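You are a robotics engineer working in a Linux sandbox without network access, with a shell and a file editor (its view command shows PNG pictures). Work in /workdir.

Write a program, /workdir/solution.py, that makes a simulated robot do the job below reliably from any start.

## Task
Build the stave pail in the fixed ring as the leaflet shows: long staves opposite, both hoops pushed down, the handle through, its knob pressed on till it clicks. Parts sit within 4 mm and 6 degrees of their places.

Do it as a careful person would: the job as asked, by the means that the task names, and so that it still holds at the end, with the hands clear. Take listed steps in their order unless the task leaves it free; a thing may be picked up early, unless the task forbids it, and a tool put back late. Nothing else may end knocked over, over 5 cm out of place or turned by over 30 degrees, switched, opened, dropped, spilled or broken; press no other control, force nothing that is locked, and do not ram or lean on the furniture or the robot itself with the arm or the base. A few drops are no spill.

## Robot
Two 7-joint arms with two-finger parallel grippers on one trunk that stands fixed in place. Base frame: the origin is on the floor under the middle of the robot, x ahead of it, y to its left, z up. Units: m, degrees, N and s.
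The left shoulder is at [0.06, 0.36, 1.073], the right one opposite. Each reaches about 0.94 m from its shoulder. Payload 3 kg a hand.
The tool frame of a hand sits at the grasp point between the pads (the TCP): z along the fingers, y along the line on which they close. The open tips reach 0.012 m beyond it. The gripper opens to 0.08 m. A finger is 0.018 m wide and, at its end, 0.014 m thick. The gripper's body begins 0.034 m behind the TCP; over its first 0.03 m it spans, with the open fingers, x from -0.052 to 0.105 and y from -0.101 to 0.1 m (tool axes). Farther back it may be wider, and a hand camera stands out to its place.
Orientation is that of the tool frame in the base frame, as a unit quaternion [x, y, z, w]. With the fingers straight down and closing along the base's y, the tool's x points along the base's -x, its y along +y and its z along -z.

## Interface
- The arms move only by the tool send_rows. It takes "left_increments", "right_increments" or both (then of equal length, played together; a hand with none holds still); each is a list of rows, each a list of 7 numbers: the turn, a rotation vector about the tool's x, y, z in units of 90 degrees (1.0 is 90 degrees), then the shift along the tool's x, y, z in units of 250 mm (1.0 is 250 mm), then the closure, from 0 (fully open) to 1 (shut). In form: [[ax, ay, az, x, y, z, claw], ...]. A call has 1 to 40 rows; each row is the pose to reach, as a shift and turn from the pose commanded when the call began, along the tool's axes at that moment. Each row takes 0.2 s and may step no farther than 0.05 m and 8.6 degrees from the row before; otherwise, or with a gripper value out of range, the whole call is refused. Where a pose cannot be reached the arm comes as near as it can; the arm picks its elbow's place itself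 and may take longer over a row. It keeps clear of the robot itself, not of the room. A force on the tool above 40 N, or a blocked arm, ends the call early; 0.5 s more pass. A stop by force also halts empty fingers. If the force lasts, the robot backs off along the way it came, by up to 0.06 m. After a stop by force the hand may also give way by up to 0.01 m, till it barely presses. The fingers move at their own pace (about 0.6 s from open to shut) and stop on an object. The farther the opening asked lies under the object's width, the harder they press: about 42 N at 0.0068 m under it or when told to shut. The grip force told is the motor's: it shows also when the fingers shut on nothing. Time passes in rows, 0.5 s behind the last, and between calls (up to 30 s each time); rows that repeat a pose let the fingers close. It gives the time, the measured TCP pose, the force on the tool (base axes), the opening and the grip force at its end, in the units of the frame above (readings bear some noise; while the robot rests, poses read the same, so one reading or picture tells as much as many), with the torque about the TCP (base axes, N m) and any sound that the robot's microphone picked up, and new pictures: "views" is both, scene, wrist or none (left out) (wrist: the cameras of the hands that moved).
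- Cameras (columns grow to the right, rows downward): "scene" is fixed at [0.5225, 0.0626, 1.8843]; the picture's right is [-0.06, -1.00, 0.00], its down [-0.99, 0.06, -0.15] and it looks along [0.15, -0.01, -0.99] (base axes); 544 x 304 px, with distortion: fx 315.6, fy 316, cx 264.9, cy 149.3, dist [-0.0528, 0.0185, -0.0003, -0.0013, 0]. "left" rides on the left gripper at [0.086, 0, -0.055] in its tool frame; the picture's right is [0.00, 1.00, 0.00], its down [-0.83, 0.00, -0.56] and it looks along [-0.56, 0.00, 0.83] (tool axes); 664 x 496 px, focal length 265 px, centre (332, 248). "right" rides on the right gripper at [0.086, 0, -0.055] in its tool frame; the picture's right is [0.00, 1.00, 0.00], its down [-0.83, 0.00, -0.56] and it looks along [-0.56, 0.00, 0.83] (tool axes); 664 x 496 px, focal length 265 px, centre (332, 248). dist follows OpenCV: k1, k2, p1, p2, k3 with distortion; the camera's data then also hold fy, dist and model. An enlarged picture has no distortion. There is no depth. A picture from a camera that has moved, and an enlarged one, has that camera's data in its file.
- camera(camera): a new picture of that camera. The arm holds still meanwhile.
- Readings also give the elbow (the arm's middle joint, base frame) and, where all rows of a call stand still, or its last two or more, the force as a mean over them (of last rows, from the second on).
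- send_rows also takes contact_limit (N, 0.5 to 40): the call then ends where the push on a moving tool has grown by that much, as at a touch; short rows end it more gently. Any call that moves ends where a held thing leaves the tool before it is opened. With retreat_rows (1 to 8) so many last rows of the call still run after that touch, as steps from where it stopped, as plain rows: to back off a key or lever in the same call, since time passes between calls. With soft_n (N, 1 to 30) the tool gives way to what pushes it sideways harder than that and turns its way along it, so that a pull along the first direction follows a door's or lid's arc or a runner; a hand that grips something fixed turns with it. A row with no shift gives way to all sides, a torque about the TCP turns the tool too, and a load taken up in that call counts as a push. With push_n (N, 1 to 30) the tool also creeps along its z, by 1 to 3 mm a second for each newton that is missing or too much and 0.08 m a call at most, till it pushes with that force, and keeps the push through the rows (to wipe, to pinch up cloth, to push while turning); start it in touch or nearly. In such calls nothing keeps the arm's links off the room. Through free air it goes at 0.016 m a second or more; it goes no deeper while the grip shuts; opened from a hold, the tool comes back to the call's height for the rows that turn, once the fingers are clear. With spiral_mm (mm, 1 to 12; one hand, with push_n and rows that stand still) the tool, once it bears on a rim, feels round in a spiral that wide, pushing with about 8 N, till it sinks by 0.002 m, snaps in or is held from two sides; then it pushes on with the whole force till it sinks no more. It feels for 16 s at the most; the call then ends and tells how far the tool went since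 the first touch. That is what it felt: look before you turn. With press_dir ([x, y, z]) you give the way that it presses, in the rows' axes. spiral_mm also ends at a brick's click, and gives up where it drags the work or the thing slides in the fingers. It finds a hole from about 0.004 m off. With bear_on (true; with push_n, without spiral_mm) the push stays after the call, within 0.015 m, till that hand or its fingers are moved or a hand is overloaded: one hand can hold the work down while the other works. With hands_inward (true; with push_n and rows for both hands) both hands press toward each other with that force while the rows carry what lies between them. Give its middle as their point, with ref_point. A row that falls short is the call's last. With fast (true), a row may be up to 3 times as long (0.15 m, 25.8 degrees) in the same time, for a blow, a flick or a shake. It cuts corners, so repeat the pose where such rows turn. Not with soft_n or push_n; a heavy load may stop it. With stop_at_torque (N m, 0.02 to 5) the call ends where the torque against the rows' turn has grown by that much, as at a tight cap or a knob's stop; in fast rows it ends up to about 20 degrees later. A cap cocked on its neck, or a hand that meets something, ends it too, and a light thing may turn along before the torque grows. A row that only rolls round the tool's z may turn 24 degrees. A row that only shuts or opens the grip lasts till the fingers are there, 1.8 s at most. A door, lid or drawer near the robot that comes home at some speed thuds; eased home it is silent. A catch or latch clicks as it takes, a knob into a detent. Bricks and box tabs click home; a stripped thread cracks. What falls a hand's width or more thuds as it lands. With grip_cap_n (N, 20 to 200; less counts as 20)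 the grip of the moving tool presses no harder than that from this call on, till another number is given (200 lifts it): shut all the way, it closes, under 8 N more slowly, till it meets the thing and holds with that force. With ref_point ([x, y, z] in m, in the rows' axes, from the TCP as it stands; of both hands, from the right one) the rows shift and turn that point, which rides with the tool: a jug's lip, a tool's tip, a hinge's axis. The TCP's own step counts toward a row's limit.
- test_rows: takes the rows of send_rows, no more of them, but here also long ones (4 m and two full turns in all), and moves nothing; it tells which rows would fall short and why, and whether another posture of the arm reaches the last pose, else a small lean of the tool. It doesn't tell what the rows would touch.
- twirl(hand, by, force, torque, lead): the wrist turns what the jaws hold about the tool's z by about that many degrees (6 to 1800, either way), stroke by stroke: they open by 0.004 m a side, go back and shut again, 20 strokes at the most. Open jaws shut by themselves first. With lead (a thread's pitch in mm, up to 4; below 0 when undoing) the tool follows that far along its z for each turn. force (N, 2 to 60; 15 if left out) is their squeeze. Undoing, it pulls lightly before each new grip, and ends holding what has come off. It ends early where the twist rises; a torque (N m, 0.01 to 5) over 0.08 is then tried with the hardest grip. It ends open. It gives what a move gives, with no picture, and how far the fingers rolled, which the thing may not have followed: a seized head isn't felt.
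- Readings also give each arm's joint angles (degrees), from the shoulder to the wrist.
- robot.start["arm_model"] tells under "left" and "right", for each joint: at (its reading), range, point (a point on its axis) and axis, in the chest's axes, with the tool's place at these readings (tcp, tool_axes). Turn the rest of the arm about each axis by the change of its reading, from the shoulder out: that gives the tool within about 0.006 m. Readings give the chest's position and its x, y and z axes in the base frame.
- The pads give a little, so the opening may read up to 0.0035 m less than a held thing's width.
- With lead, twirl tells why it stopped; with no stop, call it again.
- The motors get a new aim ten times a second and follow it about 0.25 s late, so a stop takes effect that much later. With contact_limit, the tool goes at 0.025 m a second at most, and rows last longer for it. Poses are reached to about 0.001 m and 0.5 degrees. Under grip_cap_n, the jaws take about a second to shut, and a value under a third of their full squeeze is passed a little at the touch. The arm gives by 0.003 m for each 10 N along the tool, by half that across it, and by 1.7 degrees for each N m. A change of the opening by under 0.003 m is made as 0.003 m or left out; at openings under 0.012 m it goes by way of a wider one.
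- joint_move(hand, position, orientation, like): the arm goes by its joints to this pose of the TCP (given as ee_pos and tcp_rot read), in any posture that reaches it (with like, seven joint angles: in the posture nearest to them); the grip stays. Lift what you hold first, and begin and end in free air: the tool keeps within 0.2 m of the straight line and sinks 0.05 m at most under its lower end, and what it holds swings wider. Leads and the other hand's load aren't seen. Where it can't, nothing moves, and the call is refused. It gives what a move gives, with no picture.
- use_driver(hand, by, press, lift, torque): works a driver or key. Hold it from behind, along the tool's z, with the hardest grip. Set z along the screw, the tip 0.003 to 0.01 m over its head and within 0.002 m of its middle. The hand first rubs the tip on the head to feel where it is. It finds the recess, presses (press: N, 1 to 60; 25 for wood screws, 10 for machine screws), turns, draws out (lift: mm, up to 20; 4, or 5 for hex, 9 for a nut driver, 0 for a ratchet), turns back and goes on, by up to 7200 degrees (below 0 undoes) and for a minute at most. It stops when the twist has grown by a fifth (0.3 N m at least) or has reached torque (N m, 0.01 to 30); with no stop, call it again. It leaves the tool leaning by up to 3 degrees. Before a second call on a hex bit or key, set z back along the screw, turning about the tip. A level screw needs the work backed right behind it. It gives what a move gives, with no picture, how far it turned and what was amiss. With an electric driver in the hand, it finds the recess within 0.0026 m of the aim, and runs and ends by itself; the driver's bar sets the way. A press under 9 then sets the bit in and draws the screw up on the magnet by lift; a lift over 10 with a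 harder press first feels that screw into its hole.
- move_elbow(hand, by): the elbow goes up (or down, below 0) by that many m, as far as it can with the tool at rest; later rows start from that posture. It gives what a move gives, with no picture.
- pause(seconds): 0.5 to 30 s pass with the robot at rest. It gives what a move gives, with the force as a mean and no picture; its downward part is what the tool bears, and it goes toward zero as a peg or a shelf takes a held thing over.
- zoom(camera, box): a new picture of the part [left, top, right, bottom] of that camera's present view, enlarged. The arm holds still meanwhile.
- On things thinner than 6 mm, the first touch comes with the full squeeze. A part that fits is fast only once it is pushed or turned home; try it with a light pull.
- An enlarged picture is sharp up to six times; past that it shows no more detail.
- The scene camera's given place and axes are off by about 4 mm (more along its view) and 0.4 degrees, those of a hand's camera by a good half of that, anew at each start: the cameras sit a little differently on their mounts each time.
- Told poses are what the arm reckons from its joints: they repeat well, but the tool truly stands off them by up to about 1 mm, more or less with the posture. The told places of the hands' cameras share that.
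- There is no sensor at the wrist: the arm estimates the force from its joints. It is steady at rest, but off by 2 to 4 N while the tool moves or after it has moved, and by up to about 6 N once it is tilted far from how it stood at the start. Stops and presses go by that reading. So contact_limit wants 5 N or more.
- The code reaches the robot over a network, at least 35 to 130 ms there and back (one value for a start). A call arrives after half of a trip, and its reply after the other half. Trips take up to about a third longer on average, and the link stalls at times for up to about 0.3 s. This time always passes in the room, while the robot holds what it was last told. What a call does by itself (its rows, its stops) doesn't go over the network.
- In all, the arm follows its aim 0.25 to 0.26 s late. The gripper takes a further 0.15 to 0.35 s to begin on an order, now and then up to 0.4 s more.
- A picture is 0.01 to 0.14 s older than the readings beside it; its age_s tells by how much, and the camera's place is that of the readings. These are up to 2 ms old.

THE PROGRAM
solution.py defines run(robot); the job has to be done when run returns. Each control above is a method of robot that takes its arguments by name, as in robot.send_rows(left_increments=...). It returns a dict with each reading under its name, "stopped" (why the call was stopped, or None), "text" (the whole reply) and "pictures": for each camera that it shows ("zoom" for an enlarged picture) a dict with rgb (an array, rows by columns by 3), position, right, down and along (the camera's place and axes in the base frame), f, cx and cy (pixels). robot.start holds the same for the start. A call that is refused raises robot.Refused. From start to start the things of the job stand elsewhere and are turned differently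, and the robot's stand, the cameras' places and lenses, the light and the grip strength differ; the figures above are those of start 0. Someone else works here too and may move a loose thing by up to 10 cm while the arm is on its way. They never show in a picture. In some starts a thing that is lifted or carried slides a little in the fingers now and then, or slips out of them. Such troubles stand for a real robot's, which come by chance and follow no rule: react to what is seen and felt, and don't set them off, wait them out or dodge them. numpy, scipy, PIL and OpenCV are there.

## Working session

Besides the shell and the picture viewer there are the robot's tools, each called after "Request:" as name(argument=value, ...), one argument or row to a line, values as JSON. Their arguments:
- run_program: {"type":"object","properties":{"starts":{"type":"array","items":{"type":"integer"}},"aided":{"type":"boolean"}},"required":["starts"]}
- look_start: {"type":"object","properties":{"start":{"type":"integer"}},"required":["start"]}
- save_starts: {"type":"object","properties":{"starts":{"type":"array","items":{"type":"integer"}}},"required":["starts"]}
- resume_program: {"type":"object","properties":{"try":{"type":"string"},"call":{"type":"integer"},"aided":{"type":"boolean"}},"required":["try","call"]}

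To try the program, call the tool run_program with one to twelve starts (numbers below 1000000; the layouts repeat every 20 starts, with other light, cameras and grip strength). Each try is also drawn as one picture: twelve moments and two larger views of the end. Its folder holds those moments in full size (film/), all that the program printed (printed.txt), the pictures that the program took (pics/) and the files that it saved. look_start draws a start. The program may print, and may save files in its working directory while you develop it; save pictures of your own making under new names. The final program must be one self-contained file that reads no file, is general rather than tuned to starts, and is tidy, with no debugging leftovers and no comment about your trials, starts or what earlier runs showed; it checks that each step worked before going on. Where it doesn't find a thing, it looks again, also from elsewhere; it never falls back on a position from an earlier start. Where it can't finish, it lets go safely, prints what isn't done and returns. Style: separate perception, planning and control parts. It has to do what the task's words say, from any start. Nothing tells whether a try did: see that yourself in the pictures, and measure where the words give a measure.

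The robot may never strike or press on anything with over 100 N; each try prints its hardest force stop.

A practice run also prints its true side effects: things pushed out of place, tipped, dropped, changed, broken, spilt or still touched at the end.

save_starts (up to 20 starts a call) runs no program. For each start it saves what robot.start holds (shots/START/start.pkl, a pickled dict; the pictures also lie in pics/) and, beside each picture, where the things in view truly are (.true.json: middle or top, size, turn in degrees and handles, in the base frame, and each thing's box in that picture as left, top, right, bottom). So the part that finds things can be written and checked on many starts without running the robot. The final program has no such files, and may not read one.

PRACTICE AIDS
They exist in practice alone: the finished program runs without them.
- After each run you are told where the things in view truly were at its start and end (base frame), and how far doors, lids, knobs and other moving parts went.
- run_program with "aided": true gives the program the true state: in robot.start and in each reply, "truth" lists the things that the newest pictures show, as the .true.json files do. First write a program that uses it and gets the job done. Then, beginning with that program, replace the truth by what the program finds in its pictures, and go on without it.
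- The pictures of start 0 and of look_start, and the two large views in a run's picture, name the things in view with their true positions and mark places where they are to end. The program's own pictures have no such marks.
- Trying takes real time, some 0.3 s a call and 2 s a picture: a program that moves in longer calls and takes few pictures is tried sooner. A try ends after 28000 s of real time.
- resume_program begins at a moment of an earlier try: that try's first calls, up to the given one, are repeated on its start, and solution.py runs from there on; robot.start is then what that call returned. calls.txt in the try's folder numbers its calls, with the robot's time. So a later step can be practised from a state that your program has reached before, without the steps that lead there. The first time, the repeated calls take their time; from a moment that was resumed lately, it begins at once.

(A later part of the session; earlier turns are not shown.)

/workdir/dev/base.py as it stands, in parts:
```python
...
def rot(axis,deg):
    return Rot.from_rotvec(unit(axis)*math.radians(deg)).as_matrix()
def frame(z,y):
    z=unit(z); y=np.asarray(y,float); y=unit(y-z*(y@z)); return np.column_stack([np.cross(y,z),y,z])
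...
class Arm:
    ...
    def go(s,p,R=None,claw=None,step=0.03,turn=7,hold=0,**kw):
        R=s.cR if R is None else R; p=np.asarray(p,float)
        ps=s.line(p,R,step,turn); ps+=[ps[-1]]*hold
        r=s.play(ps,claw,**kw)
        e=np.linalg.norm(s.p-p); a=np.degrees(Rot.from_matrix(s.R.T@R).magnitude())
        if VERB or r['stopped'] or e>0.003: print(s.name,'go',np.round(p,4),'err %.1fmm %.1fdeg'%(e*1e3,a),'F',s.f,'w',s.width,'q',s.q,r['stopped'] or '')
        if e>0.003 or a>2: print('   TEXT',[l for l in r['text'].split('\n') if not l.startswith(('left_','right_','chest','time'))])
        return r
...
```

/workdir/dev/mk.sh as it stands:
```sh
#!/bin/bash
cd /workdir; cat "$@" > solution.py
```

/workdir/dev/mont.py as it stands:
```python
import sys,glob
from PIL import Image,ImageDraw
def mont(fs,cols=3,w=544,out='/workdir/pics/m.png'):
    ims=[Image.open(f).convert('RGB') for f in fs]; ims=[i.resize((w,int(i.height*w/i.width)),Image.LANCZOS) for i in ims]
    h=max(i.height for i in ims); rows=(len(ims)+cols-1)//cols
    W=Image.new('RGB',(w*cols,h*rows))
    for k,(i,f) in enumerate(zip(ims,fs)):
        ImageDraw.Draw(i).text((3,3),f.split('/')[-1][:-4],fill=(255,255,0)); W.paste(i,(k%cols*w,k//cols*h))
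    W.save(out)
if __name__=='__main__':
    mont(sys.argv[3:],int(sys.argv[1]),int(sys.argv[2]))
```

Request:
run_program(
  starts=[1,2,3,4,5,6],
  aided=true,
)

```text
start 1: the program ran to its end; ended at 115 s after 76 calls; force stops 2, the hardest at 51 N; side effects: none; picture: runs/007_start1/film.png
truly, at the start (base frame, m): long stave middle [0.854, -0.263, 0.843], turned -180.0 degrees; short stave middle [0.785, -0.18, 0.81], turned -180.0 degrees; short stave middle [0.785, -0.097, 0.81], turned -180.0 degrees; short stave middle [0.717, -0.263, 0.81], turned -180.0 degrees; short stave middle [0.717, -0.18, 0.81], turned -180.0 degrees; long stave middle [0.854, -0.097, 0.843], turned -180.0 degrees; short stave middle [0.717, -0.097, 0.81], turned -180.0 degrees; short stave middle [0.649, -0.263, 0.81], turned -180.0 degrees; short stave middle [0.649, -0.18, 0.81], turned -180.0 degrees; short stave middle [0.649, -0.097, 0.81], turned -180.0 degrees; broad hoop middle [0.87, 0.335, 0.749], turned -90.0 degrees; narrow hoop middle [0.688, 0.414, 0.746], turned -86.0 degrees; pail handle middle [0.644, 0.134, 0.758], turned 0.0 degrees; handle knob middle [0.671, 0.014, 0.75], turned -19.0 degrees; pail bottom middle [0.81, 0.1, 0.761], turned -90.0 degrees
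truly, at the end (base frame, m): long stave middle [0.854, -0.263, 0.843], turned -180.0 degrees; short stave middle [0.784, -0.18, 0.81], turned 180.0 degrees; short stave middle [0.785, -0.097, 0.81], turned -180.0 degrees; short stave middle [0.716, -0.263, 0.81], turned -180.0 degrees; short stave middle [0.716, -0.181, 0.81], turned 180.0 degrees; long stave middle [0.863, -0.097, 0.843], turned 180.0 degrees; short stave middle [0.716, -0.096, 0.81], turned 180.0 degrees; short stave middle [0.648, -0.263, 0.81], turned 180.0 degrees; short stave middle [0.648, -0.179, 0.81], turned 180.0 degrees; short stave middle [0.648, -0.097, 0.81], turned 180.0 degrees; broad hoop middle [0.87, 0.335, 0.749], turned -90.0 degrees; narrow hoop middle [0.688, 0.414, 0.746], turned -86.0 degrees; pail handle middle [0.644, 0.134, 0.758], turned 0.0 degrees; handle knob middle [0.671, 0.014, 0.75], turned -19.0 degrees; pail bottom middle [0.81, 0.1, 0.761], turned -90.0 degrees
right go [ 0.7905 -0.097   0.862 ] err 40.8mm 6.3deg F [-0.1  0.3  2.5] w 0.0242 q [ 15.2  56.3   7.9  57.3  -7.6  64.4 -67.1] stopped in row 3 (right hand): the force on the tool passed its limit at 49 N (the readings are from after the stop); the commanded pose is now the measured one
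   TEXT ["right joints allow a turn about the tool's z of: [200.0, -150.0]", 'stops so far: 1, the hardest at 49 N', 'stopped in row 3 (right hand): the force on the tool passed its limit at 49 N (the readings are from after the stop); the commanded pose is now the measured one']
right go [ 0.7905 -0.097   0.862 ] err 40.6mm 6.4deg F [0.3 0.1 3. ] w 0.0 q [ 15.3  56.8   7.9  56.5  -7.8  64.7 -67.1] stopped in row 2 (right hand): the force on the tool passed its limit at 51 N (the readings are from after the stop); the commanded pose is now the measured one
   TEXT ["right joints allow a turn about the tool's z of: [200.0, -150.0]", 'stops so far: 2, the hardest at 51 N', 'stopped in row 2 (right hand): the force on the tool passed its limit at 51 N (the readings are from after the stop); the commanded pose is now the measured one']
right go [0.62 0.   1.02] err 4.3mm 1.2deg F [-0.3  0.5  0.5] w 0.0 q [ 19.2  26.8  16.4  88.4  -7.3  70.9 -93. ] 
   TEXT ["right joints allow a turn about the tool's z of: [220.0, -120.0]", 'stops so far: 2, the hardest at 51 N']
(0.785, -0.097) t 115.1 [   0.7    1.6 -140.2] -180.0 0 0.0 0.0 0.0
LOST

start 2: the program ran to its end; ended at 85 s after 56 calls; force stops 0; side effects: none; picture: runs/007_start2/film.png
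truly, at the start (base frame, m): long stave middle [0.854, -0.263, 0.843], turned -180.0 degrees; short stave middle [0.785, -0.18, 0.81], turned -180.0 degrees; short stave middle [0.785, -0.097, 0.81], turned -180.0 degrees; short stave middle [0.717, -0.263, 0.81], turned -180.0 degrees; short stave middle [0.717, -0.18, 0.81], turned -180.0 degrees; long stave middle [0.854, -0.097, 0.843], turned -180.0 degrees; short stave middle [0.717, -0.097, 0.81], turned -180.0 degrees; short stave middle [0.649, -0.263, 0.81], turned -180.0 degrees; short stave middle [0.649, -0.18, 0.81], turned -180.0 degrees; short stave middle [0.649, -0.097, 0.81], turned -180.0 degrees; broad hoop middle [0.882, 0.308, 0.749], turned -89.0 degrees; narrow hoop middle [0.685, 0.489, 0.746], turned -94.0 degrees; pail handle middle [0.644, 0.134, 0.758], turned 0.0 degrees; handle knob middle [0.639, -0.006, 0.75], turned -2.0 degrees; pail bottom middle [0.81, 0.1, 0.761], turned -90.0 degrees
truly, at the end (base frame, m): long stave middle [0.854, -0.263, 0.843], turned -180.0 degrees; short stave middle [0.785, -0.18, 0.81], turned -180.0 degrees; short stave middle [0.785, -0.097, 0.81], turned -180.0 degrees; short stave middle [0.716, -0.263, 0.81], turned -180.0 degrees; short stave middle [0.716, -0.18, 0.81], turned -180.0 degrees; long stave middle [0.854, -0.097, 0.843], turned -180.0 degrees; short stave middle [0.722, -0.097, 0.811], turned -180.0 degrees; short stave middle [0.648, -0.264, 0.81], turned -180.0 degrees; short stave middle [0.648, -0.18, 0.81], turned -180.0 degrees; short stave middle [0.648, -0.097, 0.81], turned 180.0 degrees; broad hoop middle [0.882, 0.308, 0.749], turned -89.0 degrees; narrow hoop middle [0.685, 0.489, 0.746], turned -94.0 degrees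; pail handle middle [0.644, 0.134, 0.758], turned 0.0 degrees; handle knob middle [0.639, -0.006, 0.75], turned -2.0 degrees; pail bottom middle [0.81, 0.1, 0.761], turned -90.0 degrees
right go [ 0.7225 -0.097   1.002 ] err 54.5mm 0.2deg F [-0.2  0.5  1. ] w 0.0 q [ 12.5  39.   11.8  79.9  -6.4  65.5 -65.3] stopped in row 5 (right hand): the held thing left the tool; the commanded pose is now the measured one
   TEXT ["right joints allow a turn about the tool's z of: [200.0, -160.0]", 'stopped in row 5 (right hand): the held thing left the tool; the commanded pose is now the measured one']
(0.717, -0.097) t 84.8 [   5.2    0.  -139.3] -180.0 6 0.0102 0.0 21.6
LOST

start 3: the program ran to its end; ended at 118 s after 76 calls; force stops 2, the hardest at 57 N; side effects: none; picture: runs/007_start3/film.png
truly, at the start (base frame, m): long stave middle [0.854, -0.263, 0.843], turned -180.0 degrees; short stave middle [0.785, -0.18, 0.81], turned -180.0 degrees; short stave middle [0.785, -0.097, 0.81], turned -180.0 degrees; short stave middle [0.717, -0.263, 0.81], turned -180.0 degrees; short stave middle [0.717, -0.18, 0.81], turned -180.0 degrees; long stave middle [0.854, -0.097, 0.843], turned -180.0 degrees; short stave middle [0.717, -0.097, 0.81], turned -180.0 degrees; short stave middle [0.649, -0.263, 0.81], turned -180.0 degrees; short stave middle [0.649, -0.18, 0.81], turned -180.0 degrees; short stave middle [0.649, -0.097, 0.81], turned -180.0 degrees; broad hoop middle [0.876, 0.328, 0.749], turned -88.0 degrees; narrow hoop middle [0.692, 0.483, 0.746], turned -90.0 degrees; pail handle middle [0.644, 0.134, 0.758], turned 0.0 degrees; handle knob middle [0.693, -0.025, 0.75], turned -7.0 degrees; pail bottom middle [0.81, 0.1,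 0.761], turned -90.0 degrees
truly, at the end (base frame, m): long stave middle [0.854, -0.263, 0.843], turned -180.0 degrees; short stave middle [0.784, -0.18, 0.81], turned -180.0 degrees; short stave middle [0.785, -0.097, 0.81], turned -180.0 degrees; short stave middle [0.716, -0.262, 0.81], turned -180.0 degrees; short stave middle [0.716, -0.18, 0.81], turned 180.0 degrees; long stave middle [0.854, -0.097, 0.843], turned 179.0 degrees; short stave middle [0.716, -0.097, 0.81], turned 180.0 degrees; short stave middle [0.648, -0.264, 0.81], turned -180.0 degrees; short stave middle [0.648, -0.18, 0.81], turned -180.0 degrees; short stave middle [0.648, -0.098, 0.81], turned -180.0 degrees; broad hoop middle [0.876, 0.328, 0.749], turned -88.0 degrees; narrow hoop middle [0.692, 0.483, 0.746], turned -90.0 degrees; pail handle middle [0.644, 0.134, 0.758], turned 0.0 degrees; handle knob middle [0.693, -0.025, 0.75], turned -7.0 degrees; pail bottom middle [0.81, 0.1, 0.761], turned -90.0 degrees
 66.   85.2 -38.   80.  -74.7] 
   TEXT ["right joints allow a turn about the tool's z of: [10.0, -140.0]"]
right go [0.62 0.   1.02] err 14.1mm 3.8deg F [ 14.3 -25.3  -3.4] w 0.0101 q [-17.1  45.2  65.7  87.9 -37.9  77.3 -75.7] 
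   TEXT ["right joints allow a turn about the tool's z of: [0.0, -140.0]"]
right go [ 0.7905 -0.097   0.862 ] err 42.1mm 5.5deg F [0.3 0.7 3.8] w 0.0242 q [ -2.8  65.2  45.   54.1 -42.3  72.7 -55.8] stopped in row 3 (right hand): the force on the tool passed its limit at 52 N (the readings are from after the stop); the commanded pose is now the measured one
   TEXT ["right joints allow a turn about the tool's z of: [180.0, -150.0]", 'stops so far: 1, the hardest at 52 N', 'stopped in row 3 (right hand): the force on the tool passed its limit at 52 N (the readings are from after the stop); the commanded pose is now the measured one']
right go [ 0.7905 -0.097   0.862 ] err 41.1mm 7.0deg F [-0.3 -0.3  4.4] w 0.0 q [ -3.   64.1  43.9  56.3 -42.1  70.  -55.1] stopped in row 2 (right hand): the force on the tool passed its limit at 57 N (the readings are from after the stop); the commanded pose is now the measured one
   TEXT ["right joints allow a turn about the tool's z of: [180.0, -150.0]", 'stops so far: 2, the hardest at 57 N', 'stopped in row 2 (right hand): the force on the tool passed its limit at 57 N (the readings are from after the stop); the commanded pose is now the measured one']
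right go [ 0.7905 -0.097   1.002 ] err 9.2mm 0.9deg F [0.  0.3 0.1] w 0.0 q [  8.2  67.8  41.7  27.6 -35.8  95.2 -63.8] 
   TEXT ['right hand out of reach, approached as far as the arm can: row 6 (row 6: the arm is stretched; short by 0.009 m and 1.0 degrees)', "right joints allow a turn about the tool's z of: [190.0, -140.0]", 'stops so far: 2, the hardest at 57 N']
right go [0.62 0.   1.02] err 26.1mm 5.5deg F [ 19.  -12.2  -3.9] w 0.0 q [-10.9  42.3  56.3  84.5 -31.8  77.4 -77.3] 
   TEXT ['right hand out of reach, approached as far as the arm can: row 7 (row 7: the arm would meet the other arm; short by 0.013 m and 3.0 degrees)', "right joints allow a turn about the tool's z of: [0.0, -140.0]", 'stops so far: 2, the hardest at 57 N']
right go [ 0.7905 -0.097   1.002 ] err 19.8mm 2.8deg F [ 1.2  0.  -0.2] w 0.0 q [  9.   68.6  37.5  24.7 -32.1  95.8 -63.5] 
   TEXT ["right joints allow a turn about the tool's z of: [190.0, -140.0]", 'stops so far: 2, the hardest at 57 N']
(0.785, -0.097) t 117.9 [  -6.6   15.1 -129. ] -180.0 0 0.0 0.0 0.1
LOST

start 4: the program ran to its end; ended at 118 s after 76 calls; force stops 4, the hardest at 57 N; side effects: none; picture: runs/007_start4/film.png
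truly, at the start (base frame, m): long stave middle [0.854, -0.263, 0.843], turned -180.0 degrees; short stave middle [0.785, -0.18, 0.81], turned -180.0 degrees; short stave middle [0.785, -0.097, 0.81], turned -180.0 degrees; short stave middle [0.717, -0.263, 0.81], turned -180.0 degrees; short stave middle [0.717, -0.18, 0.81], turned -180.0 degrees; long stave middle [0.854, -0.097, 0.843], turned -180.0 degrees; short stave middle [0.717, -0.097, 0.81], turned -180.0 degrees; short stave middle [0.649, -0.263, 0.81], turned -180.0 degrees; short stave middle [0.649, -0.18, 0.81], turned -180.0 degrees; short stave middle [0.649, -0.097, 0.81], turned -180.0 degrees; broad hoop middle [0.882, 0.335, 0.749], turned -87.0 degrees; narrow hoop middle [0.686, 0.45, 0.746], turned -98.0 degrees; pail handle middle [0.644, 0.134, 0.758], turned 0.0 degrees; handle knob middle [0.681, 0.003, 0.75], turned 25.0 degrees; pail bottom middle [0.81, 0.1, 0.761], turned -90.0 degrees
truly, at the end (base frame, m): long stave middle [0.854, -0.263, 0.843], turned -180.0 degrees; short stave middle [0.784, -0.182, 0.81], turned -180.0 degrees; short stave middle [0.785, -0.097, 0.81], turned -180.0 degrees; short stave middle [0.717, -0.264, 0.81], turned -180.0 degrees; short stave middle [0.717, -0.181, 0.81], turned -180.0 degrees; long stave middle [0.863, -0.097, 0.843], turned 180.0 degrees; short stave middle [0.717, -0.097, 0.81], turned 180.0 degrees; short stave middle [0.648, -0.262, 0.81], turned -180.0 degrees; short stave middle [0.648, -0.18, 0.81], turned 180.0 degrees; short stave middle [0.649, -0.097, 0.81], turned -180.0 degrees; broad hoop middle [0.882, 0.335, 0.749], turned -87.0 degrees; narrow hoop middle [0.686, 0.45, 0.746], turned -98.0 degrees;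 pail handle middle [0.644, 0.134, 0.758], turned 0.0 degrees; handle knob middle [0.681, 0.003, 0.75], turned 25.0 degrees; pail bottom middle [0.81, 0.1, 0.761], turned -90.0 degrees; leaflet middle [1.139, -0.011, 0.873], turned -77.0 degrees
 at 42 N']
right go [0.62 0.   1.02] err 14.3mm 5.4deg F [ 17.9 -15.2  -2.1] w 0.0102 q [-16.   44.9  64.2  86.5 -35.6  78.2 -75.8] 
   TEXT ["right joints allow a turn about the tool's z of: [10.0, -140.0]", 'stops so far: 2, the hardest at 42 N']
right go [0.62 0.   1.02] err 13.9mm 5.2deg F [ 15.7 -18.6  -0.2] w 0.0102 q [-16.1  44.6  64.1  86.8 -35.4  77.7 -76.2] 
   TEXT ["right joints allow a turn about the tool's z of: [10.0, -140.0]", 'stops so far: 2, the hardest at 42 N']
(0.785, -0.18) t 103.8 [-0.2  2.7  0.3] -180.0 1 0.0102 0.0102 41.2
right go [ 0.7905 -0.097   0.862 ] err 42.3mm 5.8deg F [1.9 3.2 4.4] w 0.0241 q [ -2.7  64.2  43.7  55.4 -41.1  71.4 -55.5] stopped in row 3 (right hand): the force on the tool passed its limit at 53 N (the readings are from after the stop); the commanded pose is now the measured one
   TEXT ["right joints allow a turn about the tool's z of: [180.0, -150.0]", 'stops so far: 3, the hardest at 53 N', 'stopped in row 3 (right hand): the force on the tool passed its limit at 53 N (the readings are from after the stop); the commanded pose is now the measured one']
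right go [ 0.7905 -0.097   0.862 ] err 42.5mm 6.0deg F [0.9 1.5 6.1] w 0.0 q [ -2.1  64.   42.7  55.1 -40.2  71.2 -55.9] stopped in row 2 (right hand): the force on the tool passed its limit at 57 N (the readings are from after the stop); the commanded pose is now the measured one
   TEXT ["right joints allow a turn about the tool's z of: [180.0, -150.0]", 'stops so far: 4, the hardest at 57 N', 'stopped in row 2 (right hand): the force on the tool passed its limit at 57 N (the readings are from after the stop); the commanded pose is now the measured one']
right go [0.62 0.   1.02] err 57.1mm 11.5deg F [0.2 1.7 0.1] w 0.0 q [  1.8  37.1  36.6  79.4 -20.9  75.5 -78.9] 
   TEXT ['right hand out of reach, approached as far as the arm can: row 6 (row 6: the arm would meet the other arm; short by 0.028 m and 6.0 degrees)', "right joints allow a turn about the tool's z of: [0.0, -140.0]", 'stops so far: 4, the hardest at 57 N']
right go [ 0.7905 -0.097   1.002 ] err 57.1mm 9.8deg F [0.5 0.9 0.7] w 0.0 q [  8.7  65.1  22.8  27.5 -18.4  93.7 -61.2] 
   TEXT ['right hand out of reach, approached as far as the arm can: row 7 (row 7: the arm is stretched; short by 0.01 m and 2.0 degrees)', "right joints allow a turn about the tool's z of: [180.0, -150.0]", 'stops so far: 4, the hardest at 57 N']
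(0.785, -0.097) t 118.0 [ -19.2  -31.2 -133.7] -180.0 0 0.0 0.0 0.0
LOST

start 5: the program ran to its end; ended at 27 s after 16 calls; force stops 0; side effects: none; picture: runs/007_start5/film.png
truly, at the start (base frame, m): long stave middle [0.854, -0.263, 0.843], turned -180.0 degrees; short stave middle [0.785, -0.18, 0.81], turned -180.0 degrees; short stave middle [0.785, -0.097, 0.81], turned -180.0 degrees; short stave middle [0.717, -0.263, 0.81], turned -180.0 degrees; short stave middle [0.717, -0.18, 0.81], turned -180.0 degrees; long stave middle [0.854, -0.097, 0.843], turned -180.0 degrees; short stave middle [0.717, -0.097, 0.81], turned -180.0 degrees; short stave middle [0.649, -0.263, 0.81], turned -180.0 degrees; short stave middle [0.649, -0.18, 0.81], turned -180.0 degrees; short stave middle [0.649, -0.097, 0.81], turned -180.0 degrees; broad hoop middle [0.925, 0.348, 0.749], turned -99.0 degrees; narrow hoop middle [0.708, 0.396, 0.746], turned -96.0 degrees; pail handle middle [0.644, 0.134, 0.758], turned 0.0 degrees; handle knob middle [0.603, 0.009, 0.75], turned 9.0 degrees; pail bottom middle [0.81, 0.1, 0.761], turned -90.0 degrees
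truly, at the end (base frame, m): long stave middle [0.854, -0.263, 0.843], turned -180.0 degrees; short stave middle [0.785, -0.18, 0.81], turned -180.0 degrees; short stave middle [0.785, -0.097, 0.81], turned -180.0 degrees; short stave middle [0.717, -0.263, 0.81], turned -180.0 degrees; short stave middle [0.717, -0.18, 0.81], turned -180.0 degrees; long stave middle [0.854, -0.097, 0.843], turned -180.0 degrees; short stave middle [0.717, -0.097, 0.81], turned -180.0 degrees; short stave middle [0.648, -0.263, 0.81], turned 180.0 degrees; short stave middle [0.649, -0.18, 0.81], turned -178.0 degrees; short stave middle [0.649, -0.097, 0.81], turned -180.0 degrees; broad hoop middle [0.925, 0.348, 0.749], turned -99.0 degrees; narrow hoop middle [0.708, 0.396, 0.746], turned -96.0 degrees; pail handle middle [0.644, 0.134, 0.758], turned 0.0 degrees; handle knob middle [0.603, 0.009, 0.75], turned 9.0 degrees; pail bottom middle [0.81, 0.1, 0.761], turned -90.0 degrees
right go [ 0.6545 -0.18    1.002 ] err 46.9mm 0.2deg F [-0.4  0.7  0.8] w 0.0 q [  3.9  22.1  14.  106.1  -4.9  56.5 -70. ] stopped in row 6 (right hand): the held thing left the tool; the commanded pose is now the measured one
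   TEXT ["right joints allow a turn about the tool's z of: [200.0, -170.0]", 'stopped in row 6 (right hand): the held thing left the tool; the commanded pose is now the measured one']
(0.649, -0.18) t 27.3 [   0.5   -0.1 -140.8] -178.0 0 0.0102 0.0 17.3
LOST

start 6: the program ran to its end; ended at 124 s after 76 calls; force stops 2, the hardest at 56 N; side effects: none; picture: runs/007_start6/film.png
truly, at the start (base frame, m): long stave middle [0.854, -0.263, 0.843], turned -180.0 degrees; short stave middle [0.785, -0.18, 0.81], turned -180.0 degrees; short stave middle [0.785, -0.097, 0.81], turned -180.0 degrees; short stave middle [0.717, -0.263, 0.81], turned -180.0 degrees; short stave middle [0.717, -0.18, 0.81], turned -180.0 degrees; long stave middle [0.854, -0.097, 0.843], turned -180.0 degrees; short stave middle [0.717, -0.097, 0.81], turned -180.0 degrees; short stave middle [0.649, -0.263, 0.81], turned -180.0 degrees; short stave middle [0.649, -0.18, 0.81], turned -180.0 degrees; short stave middle [0.649, -0.097, 0.81], turned -180.0 degrees; broad hoop middle [0.889, 0.372, 0.749], turned -98.0 degrees; narrow hoop middle [0.669, 0.491, 0.746], turned -90.0 degrees; pail handle middle [0.644, 0.134, 0.758], turned 0.0 degrees; handle knob middle [0.599, -0.008, 0.75], turned 1.0 degrees; pail bottom middle [0.81, 0.1, 0.761], turned -90.0 degrees
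truly, at the end (base frame, m): long stave middle [0.854, -0.263, 0.843], turned -180.0 degrees; short stave middle [0.785, -0.181, 0.81], turned -180.0 degrees; short stave middle [0.785, -0.097, 0.81], turned -180.0 degrees; short stave middle [0.717, -0.263, 0.81], turned -180.0 degrees; short stave middle [0.717, -0.181, 0.81], turned -180.0 degrees; long stave middle [0.854, -0.097, 0.843], turned 180.0 degrees; short stave middle [0.717, -0.097, 0.81], turned -180.0 degrees; short stave middle [0.649, -0.263, 0.81], turned -180.0 degrees; short stave middle [0.649, -0.179, 0.81], turned -180.0 degrees; short stave middle [0.649, -0.097, 0.81], turned -180.0 degrees; broad hoop middle [0.889, 0.372, 0.749], turned -98.0 degrees; narrow hoop middle [0.669, 0.491, 0.746], turned -90.0 degrees; pail handle middle [0.644, 0.134, 0.758], turned 0.0 degrees; handle knob middle [0.599, -0.008, 0.75], turned 1.0 degrees; pail bottom middle [0.81, 0.1, 0.761], turned -90.0 degrees; leaflet middle [1.115, 0.111, 0.873], turned -86.0 degrees
 -27.   -1.7] w 0.0102 q [-17.1  45.5  66.1  87.8 -39.6  78.  -74.9] 
   TEXT ["right joints allow a turn about the tool's z of: [10.0, -140.0]"]
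right go [0.62 0.   1.02] err 17.5mm 2.9deg F [ 27.4 -20.   -3.2] w 0.0102 q [-15.9  45.7  65.3  86.4 -39.4  79.2 -74.6] 
   TEXT ["right joints allow a turn about the tool's z of: [10.0, -140.0]"]
right go [0.62 0.   1.02] err 16.4mm 3.1deg F [ 23.6 -23.9  -1.6] w 0.0102 q [-15.9  44.8  64.5  86.9 -38.2  78.3 -75. ] 
   TEXT ["right joints allow a turn about the tool's z of: [0.0, -140.0]"]
right go [ 0.7905 -0.097   0.862 ] err 40.5mm 6.4deg F [ 2.2 -0.3  4.8] w 0.0241 q [ -3.8  64.9  46.2  56.1 -44.3  71.4 -54.5] stopped in row 3 (right hand): the force on the tool passed its limit at 52 N (the readings are from after the stop); the commanded pose is now the measured one
   TEXT ["right joints allow a turn about the tool's z of: [180.0, -150.0]", 'stops so far: 1, the hardest at 52 N', 'stopped in row 3 (right hand): the force on the tool passed its limit at 52 N (the readings are from after the stop); the commanded pose is now the measured one']
right go [ 0.7905 -0.097   0.862 ] err 41.1mm 6.5deg F [ 1.3 -2.2  5.3] w 0.0 q [ -3.2  64.8  45.2  55.5 -43.1  71.  -55. ] stopped in row 2 (right hand): the force on the tool passed its limit at 56 N (the readings are from after the stop); the commanded pose is now the measured one
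   TEXT ["right joints allow a turn about the tool's z of: [180.0, -150.0]", 'stops so far: 2, the hardest at 56 N', 'stopped in row 2 (right hand): the force on the tool passed its limit at 56 N (the readings are from after the stop); the commanded pose is now the measured one']
right go [0.62 0.   1.02] err 21.3mm 4.1deg F [ 19.5 -11.5   0. ] w 0.0 q [ -9.2  40.4  54.5  83.9 -30.4  78.3 -78.9] 
   TEXT ['right hand out of reach, approached as far as the arm can: row 7 (row 7: the arm would meet the other arm; short by 0.009 m and 2.0 degrees)', "right joints allow a turn about the tool's z of: [0.0, -140.0]", 'stops so far: 2, the hardest at 56 N']
right go [ 0.7905 -0.097   1.002 ] err 9.3mm 1.8deg F [ 1.4 -2.2  1.8] w 0.0 q [  9.8  67.2  35.4  25.3 -30.1  96.6 -64.6] 
   TEXT ['right hand out of reach, approached as far as the arm can: row 7 (row 7: the arm is stretched; short by 0.006 m and 1.0 degrees)', "right joints allow a turn about the tool's z of: [190.0, -140.0]", 'stops so far: 2, the hardest at 56 N']
(0.785, -0.097) t 124.1 [  -0.7    9.2 -139. ] -180.0 0 0.0 0.0 0.1
LOST
```

```bash
cd /workdir; grep -H "^(0" runs/007_start*/printed.txt | cut -c1-150; tail -n 4 runs/007_start2/calls.txt runs/007_start5/calls.txt | cut -c1-200; python3 dev/mont.py 2 544 $(ls runs/007_start2/pics/*.png | tail -n 1) $(ls runs/007_start5/pics/*.png | tail -n 1)
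```

```text
runs/007_start1/printed.txt:(0.785, -0.097) t 115.1 [   0.7    1.6 -140.2] -180.0 0 0.0 0.0 0.0
runs/007_start2/printed.txt:(0.717, -0.097) t 84.8 [   5.2    0.  -139.3] -180.0 6 0.0102 0.0 21.6
runs/007_start3/printed.txt:(0.785, -0.097) t 117.9 [  -6.6   15.1 -129. ] -180.0 0 0.0 0.0 0.1
runs/007_start4/printed.txt:(0.649, -0.263) t 13.3 [-0.6  1.1  1.2] 180.0 1 0.0102 0.0102 40.8
runs/007_start4/printed.txt:(0.717, -0.263) t 57.9 [-0.7  1.2  0.5] 180.0 1 0.0102 0.0102 40.7
runs/007_start4/printed.txt:(0.785, -0.18) t 103.8 [-0.2  2.7  0.3] -180.0 1 0.0102 0.0102 41.2
runs/007_start4/printed.txt:(0.785, -0.097) t 118.0 [ -19.2  -31.2 -133.7] -180.0 0 0.0 0.0 0.0
runs/007_start5/printed.txt:(0.649, -0.18) t 27.3 [   0.5   -0.1 -140.8] -178.0 0 0.0102 0.0 17.3
runs/007_start6/printed.txt:(0.785, -0.097) t 124.1 [  -0.7    9.2 -139. ] -180.0 0 0.0 0.0 0.1
==> runs/007_start2/calls.txt <==
53 79.8 s send_rows
54 81.2 s send_rows
55 83.0 s send_rows
56 84.8 s send_rows

==> runs/007_start5/calls.txt <==
13 21.5 s send_rows
14 23.2 s send_rows
15 25.2 s send_rows
16 27.3 s send_rows
```

```bash
cd /workdir; cat > dev/t1.py <<'E'
VERB=False
def run(robot):
    A=Arm(robot,'right'); L=Arm(robot,'left'); L.go([0.5,0.45,1.05])
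    G=frame([-0.07,0,-1],[-1,0,0])
    spots=[(0.649,-0.263),(0.649,-0.18),(0.649,-0.097),(0.717,-0.263),(0.717,-0.18),(0.717,-0.097)]
    lost=set()
    for k in range(18):
        x,y=spots[k%6]
        if k%6 in lost: continue
        g=np.array([x+0.0055,y,0.862])
        A.go(g+[0,0,0.06],G,claw=0.7,step=0.045,turn=8)
        A.go(g,G,step=0.02)
        t0=A.go(g,G,claw=1)['time']
        for i,(p,R,kw) in enumerate([(g+[0,0,0.14],G,dict(step=0.02)),([0.62,0.0,1.02],rot([0,0,1],40)@G,{}),(g+[0,0,0.14],G,dict(views='scene'))]):
            r=A.go(p,R,**kw)
            if r['stopped']: break
        if r['stopped']:
            print('k',k,'phase',i,'dt',r['time']-t0,A.p-g); lost.add(k%6); A.go(A.cp+[0,0,0.05],G); continue
        T=[t for t in r['truth'] if t['name']=='short stave']
        t=min(T,key=lambda t:np.linalg.norm(np.array(t['centre'])-(A.p-[0.005,0,0.052])))
        d=(np.array(t['centre'])-A.p)*1e3-[-5.5,0,-52]
        if np.linalg.norm(d)>2.2 or t['tilt']>0: print('k',k,np.round(d,1),t['yaw'],t['tilt'],A.width,A.grip)
        if np.linalg.norm(d)>30: d*=0
        A.go(g+[0,0,0.04]-d*1e-3*(np.linalg.norm(d)>2.5),G); A.go(g+[0,0,0.001]-d*1e-3*(np.linalg.norm(d)>2.5),G,step=0.01)
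        A.go(A.cp,claw=0.7); A.go(A.cp+[0,0,0.06])
    print('grip',r['right_grasp_force'])
E
sed -i "s/        if e>0.003 or a>2: print('   TEXT'/        if VERB and (e>0.003 or a>2): print('   TEXT'/" dev/base.py
dev/mk.sh dev/base.py dev/t1.py
```

```text
(no output)
```

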